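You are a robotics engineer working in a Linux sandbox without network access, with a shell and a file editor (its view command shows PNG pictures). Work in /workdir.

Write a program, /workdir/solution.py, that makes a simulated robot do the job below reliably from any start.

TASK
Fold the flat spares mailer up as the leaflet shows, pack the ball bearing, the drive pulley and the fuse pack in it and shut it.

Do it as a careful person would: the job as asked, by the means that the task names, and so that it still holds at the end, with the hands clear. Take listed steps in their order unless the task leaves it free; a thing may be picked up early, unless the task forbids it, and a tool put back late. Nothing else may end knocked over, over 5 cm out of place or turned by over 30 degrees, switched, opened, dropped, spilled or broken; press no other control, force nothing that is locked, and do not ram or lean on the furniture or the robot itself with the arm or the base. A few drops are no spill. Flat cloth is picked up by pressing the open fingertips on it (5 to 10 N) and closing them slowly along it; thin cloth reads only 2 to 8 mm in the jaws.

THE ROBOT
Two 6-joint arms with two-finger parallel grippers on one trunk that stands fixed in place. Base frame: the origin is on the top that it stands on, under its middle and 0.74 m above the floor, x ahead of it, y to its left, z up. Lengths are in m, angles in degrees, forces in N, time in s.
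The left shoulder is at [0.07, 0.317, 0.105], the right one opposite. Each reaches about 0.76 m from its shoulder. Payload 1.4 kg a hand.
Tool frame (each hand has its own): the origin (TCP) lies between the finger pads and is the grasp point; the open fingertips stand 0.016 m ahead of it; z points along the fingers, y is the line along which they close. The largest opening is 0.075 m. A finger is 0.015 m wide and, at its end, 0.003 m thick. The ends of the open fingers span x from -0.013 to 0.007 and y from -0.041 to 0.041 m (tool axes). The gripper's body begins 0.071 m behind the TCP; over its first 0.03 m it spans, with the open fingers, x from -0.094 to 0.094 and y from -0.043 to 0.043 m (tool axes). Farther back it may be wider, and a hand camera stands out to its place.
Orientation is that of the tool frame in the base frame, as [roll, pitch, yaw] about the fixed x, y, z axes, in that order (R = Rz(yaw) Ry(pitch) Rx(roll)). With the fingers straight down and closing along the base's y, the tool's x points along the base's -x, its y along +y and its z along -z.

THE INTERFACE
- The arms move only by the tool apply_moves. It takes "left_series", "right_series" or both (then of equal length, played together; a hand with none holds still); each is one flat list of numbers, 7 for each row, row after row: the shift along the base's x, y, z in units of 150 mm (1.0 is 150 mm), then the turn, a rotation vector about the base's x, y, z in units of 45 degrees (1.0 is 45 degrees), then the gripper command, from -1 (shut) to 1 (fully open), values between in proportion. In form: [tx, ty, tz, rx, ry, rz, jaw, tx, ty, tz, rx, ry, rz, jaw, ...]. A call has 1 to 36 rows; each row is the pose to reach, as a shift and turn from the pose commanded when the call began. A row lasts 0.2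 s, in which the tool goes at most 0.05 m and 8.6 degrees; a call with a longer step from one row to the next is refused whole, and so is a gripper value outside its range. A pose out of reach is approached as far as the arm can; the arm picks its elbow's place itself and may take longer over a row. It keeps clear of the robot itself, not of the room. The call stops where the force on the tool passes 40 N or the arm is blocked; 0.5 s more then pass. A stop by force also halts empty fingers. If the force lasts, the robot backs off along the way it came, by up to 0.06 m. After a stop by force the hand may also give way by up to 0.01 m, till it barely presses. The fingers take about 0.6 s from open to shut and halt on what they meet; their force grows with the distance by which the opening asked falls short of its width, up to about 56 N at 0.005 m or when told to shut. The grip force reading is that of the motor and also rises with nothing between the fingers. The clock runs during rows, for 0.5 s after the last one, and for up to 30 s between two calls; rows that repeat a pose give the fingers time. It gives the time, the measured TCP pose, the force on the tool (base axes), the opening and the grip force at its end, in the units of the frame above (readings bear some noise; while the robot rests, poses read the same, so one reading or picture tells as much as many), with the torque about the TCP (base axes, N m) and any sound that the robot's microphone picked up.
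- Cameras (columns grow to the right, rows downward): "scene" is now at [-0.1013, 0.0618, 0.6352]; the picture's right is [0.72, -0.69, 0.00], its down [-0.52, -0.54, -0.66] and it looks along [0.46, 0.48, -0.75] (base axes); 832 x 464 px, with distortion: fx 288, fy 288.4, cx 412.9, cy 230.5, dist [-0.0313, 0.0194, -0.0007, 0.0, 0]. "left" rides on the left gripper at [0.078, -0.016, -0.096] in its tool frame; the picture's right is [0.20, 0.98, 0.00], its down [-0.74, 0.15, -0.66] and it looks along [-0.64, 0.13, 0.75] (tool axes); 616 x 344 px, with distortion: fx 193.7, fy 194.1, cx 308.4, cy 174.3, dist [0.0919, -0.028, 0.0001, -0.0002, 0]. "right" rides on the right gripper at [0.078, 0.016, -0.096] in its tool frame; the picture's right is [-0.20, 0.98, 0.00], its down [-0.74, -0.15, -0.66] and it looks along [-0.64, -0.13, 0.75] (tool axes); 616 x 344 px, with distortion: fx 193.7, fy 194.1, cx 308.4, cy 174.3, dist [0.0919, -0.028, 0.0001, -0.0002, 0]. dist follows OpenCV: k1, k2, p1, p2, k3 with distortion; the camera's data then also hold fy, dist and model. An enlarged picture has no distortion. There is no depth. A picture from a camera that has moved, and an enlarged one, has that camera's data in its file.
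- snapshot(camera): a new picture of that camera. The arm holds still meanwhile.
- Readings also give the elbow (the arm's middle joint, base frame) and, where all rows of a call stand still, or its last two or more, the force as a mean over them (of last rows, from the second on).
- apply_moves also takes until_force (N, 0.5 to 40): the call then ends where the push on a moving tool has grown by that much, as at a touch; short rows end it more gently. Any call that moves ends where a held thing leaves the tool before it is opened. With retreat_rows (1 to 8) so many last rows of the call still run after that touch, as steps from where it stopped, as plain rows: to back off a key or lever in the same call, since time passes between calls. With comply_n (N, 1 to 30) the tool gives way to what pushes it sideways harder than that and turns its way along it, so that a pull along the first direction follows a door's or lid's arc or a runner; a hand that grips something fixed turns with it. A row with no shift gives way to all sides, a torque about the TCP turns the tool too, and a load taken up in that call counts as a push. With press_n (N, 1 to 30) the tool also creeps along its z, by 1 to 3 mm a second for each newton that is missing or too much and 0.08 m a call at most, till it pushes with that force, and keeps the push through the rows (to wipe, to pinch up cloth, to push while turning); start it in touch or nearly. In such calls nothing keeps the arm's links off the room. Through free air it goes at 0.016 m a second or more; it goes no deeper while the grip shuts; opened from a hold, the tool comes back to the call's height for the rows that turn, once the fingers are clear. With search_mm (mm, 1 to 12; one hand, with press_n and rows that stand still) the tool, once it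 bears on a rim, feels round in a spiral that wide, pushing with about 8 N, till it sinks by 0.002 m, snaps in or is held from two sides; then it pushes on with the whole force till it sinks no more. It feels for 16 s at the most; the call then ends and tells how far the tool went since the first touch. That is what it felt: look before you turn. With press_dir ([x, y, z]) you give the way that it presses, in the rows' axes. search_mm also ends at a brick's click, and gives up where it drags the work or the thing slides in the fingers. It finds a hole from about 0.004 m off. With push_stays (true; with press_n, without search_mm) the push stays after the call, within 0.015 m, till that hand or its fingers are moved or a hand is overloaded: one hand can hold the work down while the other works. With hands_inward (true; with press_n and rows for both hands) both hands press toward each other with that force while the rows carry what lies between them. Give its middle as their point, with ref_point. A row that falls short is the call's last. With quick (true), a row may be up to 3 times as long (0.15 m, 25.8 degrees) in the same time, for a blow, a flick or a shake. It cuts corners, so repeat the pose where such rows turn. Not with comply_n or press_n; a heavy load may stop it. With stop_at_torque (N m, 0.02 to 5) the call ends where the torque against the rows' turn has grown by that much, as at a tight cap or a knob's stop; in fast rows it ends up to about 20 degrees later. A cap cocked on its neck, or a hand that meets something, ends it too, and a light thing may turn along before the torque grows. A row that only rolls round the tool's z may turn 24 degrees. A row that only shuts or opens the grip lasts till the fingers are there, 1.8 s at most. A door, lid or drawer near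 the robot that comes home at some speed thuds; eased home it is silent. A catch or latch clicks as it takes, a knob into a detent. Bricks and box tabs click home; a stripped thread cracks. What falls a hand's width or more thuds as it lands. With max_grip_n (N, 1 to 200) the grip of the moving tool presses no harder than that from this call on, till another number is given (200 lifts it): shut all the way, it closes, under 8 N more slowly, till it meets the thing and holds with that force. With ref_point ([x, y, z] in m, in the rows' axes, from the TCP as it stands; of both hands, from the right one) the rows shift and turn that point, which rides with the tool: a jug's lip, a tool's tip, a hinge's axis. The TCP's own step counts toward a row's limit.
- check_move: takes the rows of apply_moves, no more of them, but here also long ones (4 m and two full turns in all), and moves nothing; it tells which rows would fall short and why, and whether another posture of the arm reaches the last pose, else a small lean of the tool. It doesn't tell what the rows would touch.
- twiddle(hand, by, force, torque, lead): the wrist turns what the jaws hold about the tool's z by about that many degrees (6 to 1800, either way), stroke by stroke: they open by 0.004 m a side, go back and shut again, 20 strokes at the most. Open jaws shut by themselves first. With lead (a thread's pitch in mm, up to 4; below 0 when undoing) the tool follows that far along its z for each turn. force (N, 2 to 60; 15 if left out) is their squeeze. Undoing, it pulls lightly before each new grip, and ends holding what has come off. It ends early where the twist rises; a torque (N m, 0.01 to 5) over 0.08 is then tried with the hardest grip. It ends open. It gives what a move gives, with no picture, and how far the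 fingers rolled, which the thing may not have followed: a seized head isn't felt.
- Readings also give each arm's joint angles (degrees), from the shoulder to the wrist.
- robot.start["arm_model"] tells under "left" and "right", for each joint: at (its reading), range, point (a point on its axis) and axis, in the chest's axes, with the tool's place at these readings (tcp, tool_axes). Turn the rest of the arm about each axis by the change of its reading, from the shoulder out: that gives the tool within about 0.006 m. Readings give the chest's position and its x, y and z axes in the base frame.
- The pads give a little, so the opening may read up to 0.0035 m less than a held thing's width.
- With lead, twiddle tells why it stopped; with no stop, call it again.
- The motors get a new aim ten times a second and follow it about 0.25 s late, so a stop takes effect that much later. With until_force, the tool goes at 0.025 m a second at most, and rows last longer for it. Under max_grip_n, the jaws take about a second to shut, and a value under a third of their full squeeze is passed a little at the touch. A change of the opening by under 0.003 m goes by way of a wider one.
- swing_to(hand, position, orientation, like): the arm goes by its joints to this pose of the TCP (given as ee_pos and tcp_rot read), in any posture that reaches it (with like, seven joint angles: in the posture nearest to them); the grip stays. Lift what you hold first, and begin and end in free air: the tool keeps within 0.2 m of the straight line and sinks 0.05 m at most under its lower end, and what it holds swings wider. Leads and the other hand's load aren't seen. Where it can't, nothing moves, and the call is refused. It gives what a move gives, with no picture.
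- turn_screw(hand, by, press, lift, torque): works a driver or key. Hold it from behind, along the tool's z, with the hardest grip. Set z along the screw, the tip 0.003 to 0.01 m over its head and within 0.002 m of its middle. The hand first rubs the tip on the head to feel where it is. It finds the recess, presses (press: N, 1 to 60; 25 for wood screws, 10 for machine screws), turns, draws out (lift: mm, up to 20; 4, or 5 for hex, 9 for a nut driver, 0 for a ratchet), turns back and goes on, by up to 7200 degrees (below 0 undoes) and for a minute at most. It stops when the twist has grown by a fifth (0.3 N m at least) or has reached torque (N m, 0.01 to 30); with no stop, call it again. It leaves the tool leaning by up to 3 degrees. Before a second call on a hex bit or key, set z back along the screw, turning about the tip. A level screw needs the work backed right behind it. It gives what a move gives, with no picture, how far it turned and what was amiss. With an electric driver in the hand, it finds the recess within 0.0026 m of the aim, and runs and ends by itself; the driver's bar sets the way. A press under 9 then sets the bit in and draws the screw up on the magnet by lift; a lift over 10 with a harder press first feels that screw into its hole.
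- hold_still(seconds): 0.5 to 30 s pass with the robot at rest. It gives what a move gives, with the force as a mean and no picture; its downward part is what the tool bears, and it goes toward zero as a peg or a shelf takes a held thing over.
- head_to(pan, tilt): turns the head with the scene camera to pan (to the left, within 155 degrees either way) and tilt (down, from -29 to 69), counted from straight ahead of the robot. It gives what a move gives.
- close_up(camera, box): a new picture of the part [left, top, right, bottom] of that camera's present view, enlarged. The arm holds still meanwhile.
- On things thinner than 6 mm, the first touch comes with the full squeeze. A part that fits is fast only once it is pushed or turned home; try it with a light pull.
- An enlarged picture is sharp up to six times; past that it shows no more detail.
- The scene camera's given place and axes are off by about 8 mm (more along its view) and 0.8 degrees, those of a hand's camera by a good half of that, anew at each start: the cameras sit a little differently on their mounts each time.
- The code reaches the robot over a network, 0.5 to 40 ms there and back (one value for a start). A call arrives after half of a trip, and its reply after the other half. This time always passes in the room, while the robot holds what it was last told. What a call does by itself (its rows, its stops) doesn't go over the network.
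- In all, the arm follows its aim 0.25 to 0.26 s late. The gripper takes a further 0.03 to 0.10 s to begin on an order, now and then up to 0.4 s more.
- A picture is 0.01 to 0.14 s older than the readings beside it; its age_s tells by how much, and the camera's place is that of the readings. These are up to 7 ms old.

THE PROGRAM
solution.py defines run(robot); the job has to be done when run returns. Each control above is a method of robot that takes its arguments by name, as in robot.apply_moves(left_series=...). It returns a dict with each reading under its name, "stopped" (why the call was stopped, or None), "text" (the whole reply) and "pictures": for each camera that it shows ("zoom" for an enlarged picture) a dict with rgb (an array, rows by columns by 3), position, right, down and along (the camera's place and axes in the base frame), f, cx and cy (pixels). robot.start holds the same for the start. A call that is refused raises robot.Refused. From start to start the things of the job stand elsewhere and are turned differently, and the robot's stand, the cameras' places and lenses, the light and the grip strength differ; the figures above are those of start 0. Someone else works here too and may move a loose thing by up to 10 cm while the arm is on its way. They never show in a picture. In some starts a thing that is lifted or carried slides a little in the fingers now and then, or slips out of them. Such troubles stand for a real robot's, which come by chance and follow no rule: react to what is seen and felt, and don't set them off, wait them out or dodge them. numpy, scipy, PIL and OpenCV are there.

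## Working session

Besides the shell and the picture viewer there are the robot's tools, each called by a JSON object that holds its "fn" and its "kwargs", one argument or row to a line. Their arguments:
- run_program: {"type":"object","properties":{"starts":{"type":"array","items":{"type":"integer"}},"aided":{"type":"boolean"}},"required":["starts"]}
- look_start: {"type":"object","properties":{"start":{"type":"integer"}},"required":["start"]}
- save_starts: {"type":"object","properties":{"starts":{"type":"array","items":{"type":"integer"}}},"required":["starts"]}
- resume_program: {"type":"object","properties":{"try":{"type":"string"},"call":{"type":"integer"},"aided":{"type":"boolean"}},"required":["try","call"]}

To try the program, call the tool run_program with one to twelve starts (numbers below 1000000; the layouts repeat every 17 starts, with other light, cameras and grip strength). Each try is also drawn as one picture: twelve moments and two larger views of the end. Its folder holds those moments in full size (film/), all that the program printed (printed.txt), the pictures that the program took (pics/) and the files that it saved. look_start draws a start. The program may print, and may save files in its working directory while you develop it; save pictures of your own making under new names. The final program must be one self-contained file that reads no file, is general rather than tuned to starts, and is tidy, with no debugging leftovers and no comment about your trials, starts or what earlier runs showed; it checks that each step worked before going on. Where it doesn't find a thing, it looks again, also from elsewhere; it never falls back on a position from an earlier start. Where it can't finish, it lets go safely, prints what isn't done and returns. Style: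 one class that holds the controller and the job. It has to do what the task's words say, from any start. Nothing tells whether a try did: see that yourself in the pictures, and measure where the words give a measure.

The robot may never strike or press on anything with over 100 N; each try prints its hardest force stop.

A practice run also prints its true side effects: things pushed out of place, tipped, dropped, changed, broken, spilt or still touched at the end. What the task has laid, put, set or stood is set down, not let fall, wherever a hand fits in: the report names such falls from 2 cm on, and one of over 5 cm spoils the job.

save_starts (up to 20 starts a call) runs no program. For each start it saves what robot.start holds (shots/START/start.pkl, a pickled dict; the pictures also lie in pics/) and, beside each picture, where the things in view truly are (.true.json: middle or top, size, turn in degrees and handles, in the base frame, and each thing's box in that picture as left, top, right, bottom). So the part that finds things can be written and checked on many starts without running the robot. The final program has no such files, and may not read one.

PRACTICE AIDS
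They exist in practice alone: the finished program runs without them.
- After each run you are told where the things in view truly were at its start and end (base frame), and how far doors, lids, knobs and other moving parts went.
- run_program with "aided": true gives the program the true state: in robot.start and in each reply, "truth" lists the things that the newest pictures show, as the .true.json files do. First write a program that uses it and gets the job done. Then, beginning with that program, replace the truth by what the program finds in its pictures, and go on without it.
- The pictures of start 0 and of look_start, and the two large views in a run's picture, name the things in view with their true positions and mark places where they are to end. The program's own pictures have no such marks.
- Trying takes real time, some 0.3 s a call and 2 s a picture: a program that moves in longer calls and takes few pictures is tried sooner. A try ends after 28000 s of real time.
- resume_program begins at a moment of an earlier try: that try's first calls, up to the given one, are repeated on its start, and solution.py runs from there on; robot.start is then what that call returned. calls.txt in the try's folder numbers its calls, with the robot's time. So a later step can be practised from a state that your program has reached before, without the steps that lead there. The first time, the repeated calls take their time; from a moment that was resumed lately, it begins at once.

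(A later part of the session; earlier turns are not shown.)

{"fn": "resume_program", "kwargs": {
  "try": "094_start1015",
  "call": 49,
  "aided": true
}}

```text
start 1015: the program ran to its end; ended at 198 s after 129 calls; force stops 0; side effects: none; picture: runs/097_start1015/film.png
truly, at the start (base frame, m): flat spares mailer middle [0.16, 0.082, 0.002], turned -65.0 degrees; ball bearing middle [0.043, -0.106, 0.009], turned -71.0 degrees; flat spares mailer inside top [0.162, 0.083, 0.003], turned -65.0 degrees; drive pulley middle [0.002, 0.481, 0.009], turned -38.0 degrees; fuse pack middle [0.145, -0.188, 0.009], turned -38.0 degrees; flat spares mailer lid flap middle [0.399, 0.196, 0.002], turned to 0.0 degrees (shut 90.0, open 0.0); leaflet middle [0.454, -0.246, 0.133], turned -88.0 degrees; flat spares mailer left lid wing middle [0.281, 0.256, 0.002], turned to 0.0 degrees (shut 90.0, open 0.0); flat spares mailer lid middle [0.324, 0.16, 0.002], turned to -0.0 degrees (shut 90.0, open 0.0); flat spares mailer left back ear middle [0.194, 0.226, 0.002], turned to 0.0 degrees (shut 90.0, open 0.0); flat spares mailer right lid wing middle [0.371, 0.066, 0.002], turned to 0.0 degrees (shut 90.0, open 0.0); flat spares mailer back wall middle [0.244, 0.122, 0.002], turned to -0.0 degrees (shut 90.0, open 0.0); parts carton middle [0.487, 0.53, 0.032], turned -90.0 degrees; parts bin middle [0.475, 0.53, 0.038], turned -92.0 degrees; flat spares mailer right side middle [0.21, -0.022, 0.002], turned to 0.0 degrees (shut 90.0, open 0.0); flat spares mailer right back ear middle [0.293, 0.018, 0.002], turned to 0.0 degrees (shut 90.0, open 0.0)
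truly, at the end (base frame, m): flat spares mailer middle [0.16, 0.082, 0.002], turned -65.0 degrees; ball bearing middle [0.02, -0.173, 0.009], turned -58.0 degrees; flat spares mailer inside top [0.162, 0.083, 0.003], turned -65.0 degrees; drive pulley middle [0.002, 0.481, 0.009], turned -38.0 degrees; fuse pack middle [0.177, -0.129, 0.009], turned -38.0 degrees; flat spares mailer left lid wing middle [0.281, 0.256, 0.002], turned to 0.0 degrees (shut 90.0, open 0.0); flat spares mailer left back ear middle [0.194, 0.226, 0.002], turned to 0.0 degrees (shut 90.0, open 0.0); flat spares mailer lid middle [0.324, 0.16, 0.002], turned to -0.0 degrees (shut 90.0, open 0.0); leaflet middle [0.454, -0.246, 0.133], turned -88.0 degrees; flat spares mailer left side middle [0.11, 0.187, 0.002], turned to 0.0 degrees (shut 90.0, open 0.0); flat spares mailer back wall middle [0.244, 0.122, 0.002], turned to -0.0 degrees (shut 90.0, open 0.0); flat spares mailer lid flap middle [0.399, 0.196, 0.002], turned to 0.0 degrees (shut 90.0, open 0.0); flat spares mailer right lid wing middle [0.371, 0.066, 0.002], turned to 0.0 degrees (shut 90.0, open 0.0); flat spares mailer left front ear middle [0.025, 0.146, 0.002], turned to -0.0 degrees (shut 90.0, open 0.0); flat spares mailer right front ear middle [0.124, -0.063, 0.002], turned to -0.0 degrees (shut 90.0, open 0.0); flat spares mailer right back ear middle [0.293, 0.018, 0.002], turned to 0.0 degrees (shut 90.0, open 0.0)
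truly, parts that move: flat spares mailer lid flap turns from 90 (shut) to 0 (open) degrees: 0 at the start, 0 to 0 on the way, 0 at the end; flat spares mailer left lid wing turns from 90 (shut) to 0 (open) degrees: 0 at the start, 0 to 0 on the way, 0 at the end; flat spares mailer lid turns from 90 (shut) to 0 (open) degrees: -0 at the start, -0 to -0 on the way, -0 at the end; flat spares mailer left back ear turns from 90 (shut) to 0 (open) degrees: 0 at the start, 0 to 0 on the way, 0 at the end; flat spares mailer right lid wing turns from 90 (shut) to 0 (open) degrees: 0 at the start, 0 to 0 on the way, 0 at the end; flat spares mailer back wall turns from 90 (shut) to 0 (open) degrees: -0 at the start, -0 to -0 on the way, -0 at the end; flat spares mailer right side turns from 90 (shut) to 0 (open) degrees: 0 at the start, 0 to 0 on the way, 0 at the end; flat spares mailer right back ear turns from 90 (shut) to 0 (open) degrees: 0 at the start, 0 to 0 on the way, 0 at the end
ball bearing [   8.9 -179.1  248.8] [0.02, -0.173, 0.009]
  >>72 left hand out of reach, approached as far as the arm can: row 4 (row 4: the arm would meet the other arm; short by 0.008 m and 0.0 degrees)
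A step was cut short: a hand fell short of its path
[72] TROUBLE draw_out a hand fell short of its path | 160,82,2,-65,0
  >>79 left hand out of reach, approached as far as the arm can: row 5 (row 5: the arm would meet the other arm; short by 0.016 m and 1.0 degrees)
 -> [   8.8 -179.1  337. ] [0.02, -0.173, 0.009] 0
drive pulley [ -2.7 475.1 127.5] [0.002, 0.481, 0.009]
[101] draw drive pulley left 136.6 -0.9 0 [-1.3 474.3 495.] [-14.2 53.1 0.] | 160,82,2,-65,0
[102] drawn [-14.9 537.4 13.3] [2.6, -8.4, 2.1] [0.002, 0.481, 0.009] 0 | 160,82,2,-65,0
 -> [ -2.8 475.2   7.5] [0.002, 0.481, 0.009] 0
fuse pack [ 134.5 -196.   141.4] [0.145, -0.188, 0.009]
[121] draw fuse pack right 120.0 -1.0 39 [133.9 -193. -38.2] [27.5 47.6 0.] | 160,82,2,-65,0
[122] drawn [161.5 -136.3 19.2] [-4.3, -7.1, 5.4] [0.178, -0.131, 0.009] 0 | 160,82,2,-65,0
 -> [ 167.3 -137.3  141.8] [0.177, -0.129, 0.009] 0
[129] end t= 197.9 | 160,82,2,-65,0
```

```bash
cd /workdir; sed -n 74,112p src/c_bench.py; grep -n "def pick_up" -A22 src/c_bench.py; grep -n "pick_up\|draw_out" src/*.py
```

```text
            if name in self.parts:
                break
        self.rest()
        self.turn_head(**HEAD_POSE)
        if name not in self.parts:
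            raise Failed(f'the {name} is not to be seen')

    def inside_tray(self, points):
        """How far inside the tray's walls points lie."""
        x, y, _ = self.in_box(points).T
        return np.minimum(91 - abs(x), 63 - abs(y))

    def grip_room(self, hand, name, spot, axes):
        """How much room a hand has at a part on the bench: to its joints' ends, itself, the mast and other things."""
        pose = frame((*spot[:2], 4), axes)
        bulk = apply(pose, HAND_BULK)
        fingers = apply(pose, [(x, y, 0) for x in (-20, 6) for y in (-45, 45)])[:, :2]
        wall_room = np.inf
        if self.angles['front']:
            girth = apply(pose, [(x, y * (PARTS[name]['width'] / 2 + 22), -47) for x in (-50, 6) for y in (-1, 1)])
            wall_room = 2 * (np.sign(self.inside_tray(pose[:3, 3])) * self.inside_tray(girth)).min()
        return min(wall_room, 3 * self.room(hand, [dict(to=pose[:3, 3] + (0, 0, z), axes=axes) for z in (0, 80)]),
                   *[foot_room(arm, pose) for arm in HANDS], 3 * bulk[:, 2].min() - 40,
                   norm(bulk[:, None] - np.linspace(*MAST, 12)).min() - 45,
                   self.berth(hand, self.home(hand), dict(to=pose[:3, 3], axes=axes)) + 5,
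                   *[2 * norm(fingers - place[:2]).min() - 60 for other, place in self.parts.items() if other != name])

    def best_grip(self, name, spot, hands, leans, turns=range(0, 360, 20)):
        """The room, hand, turn, lean and opening of the best grip on a part that lies at this spot."""
        def merit(room, hand, turn, lean):
            outward = spot[:2] - ARM_BASE[hand][:2]
            in_vain = sum(norm(spot[:2] - place[:2]) < 15 and abs(wrap(turn - tried)) < 30
                          for place, tried in self.grips_tried)
            return (min(room, 40) + min(room, 80) / 10 - lean / 2 - norm(outward) / 30
                    - abs(wrap(turn - heading(outward))) / 20 - 12 * in_vain)

        grips = [(self.grip_room(hand, name, spot, pointing(turn, lean, turn)), hand, turn, lean)
                 for hand in hands for turn in turns for lean in leans]
        grips = sorted((grip for grip in grips if grip[0] > -10), key=lambda grip: -merit(*grip))[:10]
165:    def pick_up(self, name):
166-        """Grips a part, upright if it can, and lifts it a little. Gives the hand and its lean."""
167-        square, first = name == 'fuse pack', self.parts[name]
168-        floor = CARD if self.angles['front'] and self.inside_tray(first * (1, 1, 0)) > 0 else 0.0
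169-        turns = first[2] + vec(0, 180) if square else range(0, 360, 20)
170-        room, hand, turn, lean, jaw = self.best_grip(name, first, HANDS, [0], turns)
171-        if room < 12 and not floor:
172-            room, hand, turn, lean, jaw = self.best_grip(name, first, HANDS, (0, 12, 24, 36), turns)
173-        self.say('pick', name, first, room, hand, turn, lean, jaw)  # DEV
174-        if room < -10:
175-            raise Failed(f'the {name} is out of reach')
176-        self.grips_tried.append((first, turn))
177-
178-        def above(height):
179-            x, y, yaw = self.parts[name]
180-            twist = turn + square * wrap(2 * (yaw - first[2])) / 2
181-            return dict(to=vec(x, y, floor + height), axes=pointing(twist, lean, twist))
182-
183-        self.go(hand, **above(80), jaw=jaw, point=GRIP_POINT, swing=True)
184-        for height in (56 if floor else 34, 4):
185-            self.sight_part(hand, name, floor)
186-            self.go(hand, dict(above(self.target(hand)[2, 3] - floor), jaw=jaw), above(height))
187-        self.go(hand, dict(rows=1), dict(jaw=0, rows=7), dict(rows=2))
src/c_bench.py:121:    def draw_out(self, name):
src/c_bench.py:165:    def pick_up(self, name):
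src/c_bench.py:235:        hand, lean = self.pick_up(name)
src/f_job.py:94:                        or self.attempt(lambda: self.park(name, *self.pick_up(name), from_work))):
```

```bash
cd /workdir && wc -l src/*.py && ls dev
```

```text
  347 src/a_head.py
  115 src/a_track.py
   99 src/a_view.py
  387 src/b_ctrl.py
  244 src/c_bench.py
  126 src/c_blank.py
  330 src/d_fold.py
  248 src/f_job.py
 1896 total
all.py
ang.py
best.py
cal1.pkl
cal1.py
cal2.py
cal3.pkl
cal3.py
cal4.py
cal5.py
cam.py
chg.py
clk.py
clr.py
dry.py
e1.py
e2.py
e3.py
e4.py
e5.py
e6.py
ed.py
ee.py
env.py
final.py
fit.py
fr.py
full.py
hook.py
latch.py
lay.py
leaf.py
lib.py
lidst.py
lint.py
margin.py
maxf.py
mk.py
o.py
off.py
op.py
ov.py
pry.py
sh.sh
sheet.py
short.py
sl.sh
spots.py
sum.sh
t.py
t1.py
tft.py
top.py
tr.py
true_poses.json
tshut.py
tv.py
x.py
y.py
```

```bash
cd /workdir && cat src/c_bench.py
```

```text
    # ------------------------------------------------------------ the bench and the parts

    def outlooks(self):
        """Gives one camera after another to look over the bench with: the head, past each arm in turn, then the hands."""
        self.rest()
        for pan in (HEAD_POSE['pan'], 55, -50):
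            self.turn_head(pan, HEAD_POSE['tilt'])
            yield 'scene'
        for hand, side in SIDE.items():
            self.go(hand, to=vec(250, 100 * side, 125), axes=pointing(65 * side, 15, 65 * side), swing=True)
            self.turn_head(-50 * side, 48)
            yield 'scene'
            self.rest(hand)
        for hand, side in SIDE.items():
            for turn in (0, 35 * side, -35 * side):
                self.go(hand, to=ARM_BASE[hand] + rot(z=turn) @ (215, 0, 30), axes=pointing(turn), jaw=0, swing=True)
                yield hand
            self.rest(hand)

    def see_part(self, name, view, near, floor=0.0, within=3.5):
        """Takes a part's place from a near or enlarged picture, if that shows it whole."""
        found = find_part(view, name, square_grid(near, 150, 1.0), floor)
        self.note('see', name, *found[:1])  # DEV
        if found and found[0][0] < within:
            self.parts[name] = found[0][1]
            return True
        return False

    def spot_parts(self, camera):
        """Takes a closer look at whatever has the colour of a missing part."""
        view = self.overview if camera == 'scene' else self.look(camera)
        for name in [name for name in PARTS if name not in self.parts]:
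            tried = []
            for _, place in find_part(view, name, square_grid(vec(250, 0), 850, 2.5)):
                if len(tried) < 3 and all(norm((place - other)[:2]) > 50 for other in tried):
                    tried.append(place)
                    closer = self.look_at(apply(flat_frame(place), circle(75, 9))) if camera == 'scene' else view
                    if self.see_part(name, closer, place):
                        break

    def survey(self):
        """Finds the blank and the parts, and maps the bench's edges and what stands on it."""
        plans = []
        for camera in self.outlooks():
            if camera == 'scene':
                if self.place is None:
                    self.locate_blank()
                plan = plan_view(self.overview, MAP_GRID, 0)
                hidden = arm_shadow(self.overview, {hand: self.joints(hand) for hand in HANDS})
                plans.append((plan, (distance_from(plan.sum(-1) == 0) > 12) & ~hidden))
            self.spot_parts(camera)
            if len(plans) == 5 and len(self.parts) == len(PARTS):
                break
        self.rest()
        self.turn_head(**HEAD_POSE)
        if self.place is None:
            raise Failed('the flat mailer is not to be seen')
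        from_blank = distance_from(footprint(apply(flat_frame(self.place), OUTLINE)))
        from_parts = distance_from(footprint(*[apply(flat_frame(place), circle(30, 0)) for place in self.parts.values()]))
        self.bare = bare_bench(plans, abs(from_blank - 32) < 20)
        corners = MAP_GRID[self.bare]
        bench = footprint(corners[ConvexHull(corners).vertices])
        self.inland = distance_from(~bench) - distance_from(bench)
        clutter = np.any([seen for _, seen in plans], 0) & ~self.bare
        clutter &= (self.inland > 12) & (from_blank > 20) & (from_parts > 35)
        self.clear = distance_from(distance_from(~clutter) > 10) - 10
        self.bare |= (from_blank < 20) | (from_parts < 20)

    def seek_part(self, name):
        self.parts.pop(name, None)
        for camera in self.outlooks():
            self.spot_parts(camera)
            if name in self.parts:
                break
        self.rest()
        self.turn_head(**HEAD_POSE)
        if name not in self.parts:
            raise Failed(f'the {name} is not to be seen')

    def inside_tray(self, points):
        """How far inside the tray's walls points lie."""
        x, y, _ = self.in_box(points).T
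        return np.minimum(91 - abs(x), 63 - abs(y))

    def grip_room(self, hand, name, spot, axes):
        """How much room a hand has at a part on the bench: to its joints' ends, itself, the mast and other things."""
        pose = frame((*spot[:2], 4), axes)
        bulk = apply(pose, HAND_BULK)
        fingers = apply(pose, [(x, y, 0) for x in (-20, 6) for y in (-45, 45)])[:, :2]
        wall_room = np.inf
        if self.angles['front']:
            girth = apply(pose, [(x, y * (PARTS[name]['width'] / 2 + 22), -47) for x in (-50, 6) for y in (-1, 1)])
            wall_room = 2 * (np.sign(self.inside_tray(pose[:3, 3])) * self.inside_tray(girth)).min()
        return min(wall_room, 3 * self.room(hand, [dict(to=pose[:3, 3] + (0, 0, z), axes=axes) for z in (0, 80)]),
                   *[foot_room(arm, pose) for arm in HANDS], 3 * bulk[:, 2].min() - 40,
                   norm(bulk[:, None] - np.linspace(*MAST, 12)).min() - 45,
                   self.berth(hand, self.home(hand), dict(to=pose[:3, 3], axes=axes)) + 5,
                   *[2 * norm(fingers - place[:2]).min() - 60 for other, place in self.parts.items() if other != name])

    def best_grip(self, name, spot, hands, leans, turns=range(0, 360, 20)):
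        """The room, hand, turn, lean and opening of the best grip on a part that lies at this spot."""
        def merit(room, hand, turn, lean):
            outward = spot[:2] - ARM_BASE[hand][:2]
            in_vain = sum(norm(spot[:2] - place[:2]) < 15 and abs(wrap(turn - tried)) < 30
                          for place, tried in self.grips_tried)
            return (min(room, 40) + min(room, 80) / 10 - lean / 2 - norm(outward) / 30
                    - abs(wrap(turn - heading(outward))) / 20 - 12 * in_vain)

        grips = [(self.grip_room(hand, name, spot, pointing(turn, lean, turn)), hand, turn, lean)
                 for hand in hands for turn in turns for lean in leans]
        grips = sorted((grip for grip in grips if grip[0] > -10), key=lambda grip: -merit(*grip))[:10]
        for spare, margin in ((35, 14), (14, 14), (14, 4), (12, -4)):
            for room, hand, turn, lean in grips:
                jaw = min(OPEN, PARTS[name]['width'] + min(spare, 14 + max(room, 0)))
                way_down = [dict(to=vec(*spot[:2], z), axes=pointing(turn, lean, turn)) for z in (80, 0)]
                if self.passable(hand, [self.home(hand), *way_down], jaw, margin):
                    return min(room, spare / 3 + margin), hand, turn, lean, jaw
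        return -np.inf, hands[0], turns[0], leans[0], OPEN

    def draw_out(self, name):
        """Slides a part that no grip can get at toward open bench, under one fingertip."""
        def openness(spot):
            reach = min(norm((spot - base)[:2]) for base in ARM_BASE.values())
            return min(reach - 165, 500 - reach, norm(spot) - 100, on_map(self.inland, spot) - 30,
                       on_map(self.clear, spot) - 50)

        def track(axes, finger):
            spot = self.parts[name] * (1, 1, 0) + (0, 0, PART_HEIGHT)
            return [dict(to=to, axes=axes, point=vec(0, finger, 0)) for to in (spot + (0, 0, 60), spot, spot + shift)]

        def room(hand, axes, finger):
            return self.grip_room(hand, name, first - finger * axes[:, 1], axes)

        first = self.parts[name] * (1, 1, 0)
        shift = max(circle(55, 0), key=lambda shift: openness(first + shift))
        touches = [(hand, pointing(turn, lean, heading(-shift)), finger) for hand in HANDS for turn in range(0, 360, 15)
                   for lean, finger in ((0, 39), (0, -39), (20, 0), (40, 0))]
        for hand, axes, finger in sorted(touches, key=lambda touch: -room(*touch))[:60]:
            if self.passable(hand, [self.home(hand), *track(axes, finger)], OPEN, 8):
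                break
        else:
            raise Failed(f'no finger gets to the {name}')
        self.go(hand, **track(axes, finger)[0], jaw=OPEN if finger else 0, swing=True)
        self.sight_part(hand, name)
        over, on, end = track(axes, finger)
        self.say('draw', name, hand, heading(-axes[:, 0]), axes[2, 2], finger, self.parts[name], shift)  # DEV
        self.go(hand, over, dict(to=on['to'] + (0, 0, 12)), dict(on, speed=25), dict(force=(0, 0, -5), rows=2),
                dict(force=2.8 * unit(shift) + (0, 0, -5)), dict(end, speed=30), dict(rows=2))
        self.say('drawn', self.tip(hand), self.reading[hand + '_force'], self.T[name]['centre'], self.T[name]['tilt'])  # DEV
        self.go(hand, to=self.tip(hand), force=(0, 0, 0))

    def sight_part(self, hand, name, floor=0.0):
        """Takes a part's place anew from the hand that hovers over it."""
        expected = self.parts[name]
        self.settle(hand, within=2)
        if not self.angles['front'] and self.target(hand)[2, 3] > 60:
            self.sight_blank(hand)
        if not self.see_part(name, self.look(hand), expected, floor, within=5):
            del self.parts[name]
            raise Failed(f'the {name} is no longer there')
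        if norm((self.parts[name] - expected)[:2]) > 40:
            raise Failed(f'the {name} has moved')

    def pick_up(self, name):
        """Grips a part, upright if it can, and lifts it a little. Gives the hand and its lean."""
        square, first = name == 'fuse pack', self.parts[name]
        floor = CARD if self.angles['front'] and self.inside_tray(first * (1, 1, 0)) > 0 else 0.0
        turns = first[2] + vec(0, 180) if square else range(0, 360, 20)
        room, hand, turn, lean, jaw = self.best_grip(name, first, HANDS, [0], turns)
        if room < 12 and not floor:
            room, hand, turn, lean, jaw = self.best_grip(name, first, HANDS, (0, 12, 24, 36), turns)
        self.say('pick', name, first, room, hand, turn, lean, jaw)  # DEV
        if room < -10:
            raise Failed(f'the {name} is out of reach')
        self.grips_tried.append((first, turn))

        def above(height):
            x, y, yaw = self.parts[name]
            twist = turn + square * wrap(2 * (yaw - first[2])) / 2
            return dict(to=vec(x, y, floor + height), axes=pointing(twist, lean, twist))

        self.go(hand, **above(80), jaw=jaw, point=GRIP_POINT, swing=True)
        for height in (56 if floor else 34, 4):
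            self.sight_part(hand, name, floor)
            self.go(hand, dict(above(self.target(hand)[2, 3] - floor), jaw=jaw), above(height))
        self.go(hand, dict(rows=1), dict(jaw=0, rows=7), dict(rows=2))
        self.say('gripped', self.parts[name], self.tip(hand), self.opening(hand))  # DEV
        self.check_grip(hand, name)
        self.carrying = hand, [dict(above(70), swing=True), above(15), dict(above(4), speed=25)]
        self.go(hand, above(40))
        return hand, lean

    def check_grip(self, hand, name):
        if abs(self.opening(hand) - PARTS[name]['width']) > 9:
            self.parts.pop(name)
            raise Failed(f'the {name} is not in the fingers')

    def set_down(self, hand, name, spot, axes):
        """Lowers the held part onto a spot, allowing for how it sits in the fingers, and lets go."""
        height = self.target(hand)[2, 3]
        self.settle(hand, within=2)
        self.check_grip(hand, name)
        tip, slid = self.tip(hand), 0.0
        if self.see_part(name, self.look(hand), tip, tip[2] - 4):
            slid = np.clip((self.parts[name] - tip)[:2] @ axes[:2, 0], -12, 12)
        self.say('slid', slid)  # DEV
        aim = spot - slid * axes[:, 0] * (1, 1, 0)
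        self.go(hand, dict(to=vec(*aim[:2], height)), dict(to=aim + (0, 0, 14)),
                dict(to=aim + (0, 0, 3), force=(0, 0, -1), speed=25), dict(rows=2))
        self.carrying = None
        self.parts[name] = vec(*spot[:2], heading(axes[:, 0]))
        self.go(hand, dict(jaw=PARTS[name]['width'] + 9, rows=5), dict(rows=3), *self.lift(hand, 80))

    def park(self, name, hand, lean, from_work):
        """Sets the held part down on bare bench, clear of the work and within easy reach."""
        reach = norm(MAP_GRID - ARM_BASE[hand][:2])
        room = np.min([from_work - 45, self.inland - 50, self.clear - 70, distance_from(~self.bare) - 15, reach - 160,
                       350 - reach, norm(MAP_GRID * (1, 0.7)) - 135, MAP_GRID[..., 0] - 10,
                       *[norm(MAP_GRID - place[:2]) - 85 for other, place in self.parts.items() if other != name]], 0)
        merit = np.minimum(room, 15) - norm(MAP_GRID - self.parts[name][:2]) / 60
        choices = []
        for _ in range(8):
            spot = MAP_GRID.reshape(-1, 2)[merit.argmax()]
            grip_room, _, turn, *_ = self.best_grip(name, spot, [hand], [lean])
            choices.append((merit.max() + min(grip_room, 25), *spot, turn))
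            merit[norm(MAP_GRID - spot) < 50] = -np.inf
        _, x, y, turn = max(choices)
        self.say('park', max(choices))  # DEV
        self.swing_round(hand, to=vec(x, y, 45), axes=pointing(turn, lean, turn))
        self.set_down(hand, name, vec(x, y, 0), pointing(turn, lean, turn))

    def put_in(self, name):
        """Sets a part into the tray. A leaning hand doesn't fit in, so it only brings the part nearer."""
        hand, lean = self.pick_up(name)
        if lean:
            return self.park(name, hand, lean, distance_from(footprint(apply(flat_frame(self.place), circle(190, 0)))))
        x, y, turn = PARTS[name]['slot']
        axes = self.hold(hand, turn)
        near = norm((self.parts[name] - self.at(0, 40, 0))[:2]) < 280
        self.go(hand, *self.lift(hand, 80 if near else 40))
        self.swing_round(hand, to=self.at(150 * SIDE[hand], 0, 80), axes=axes)
        self.go(hand, dict(to=self.at(x, y, 78), swing=True), dict(to=self.at(x, y, 62)))
        self.set_down(hand, name, self.at(x, y, CARD), axes)
```

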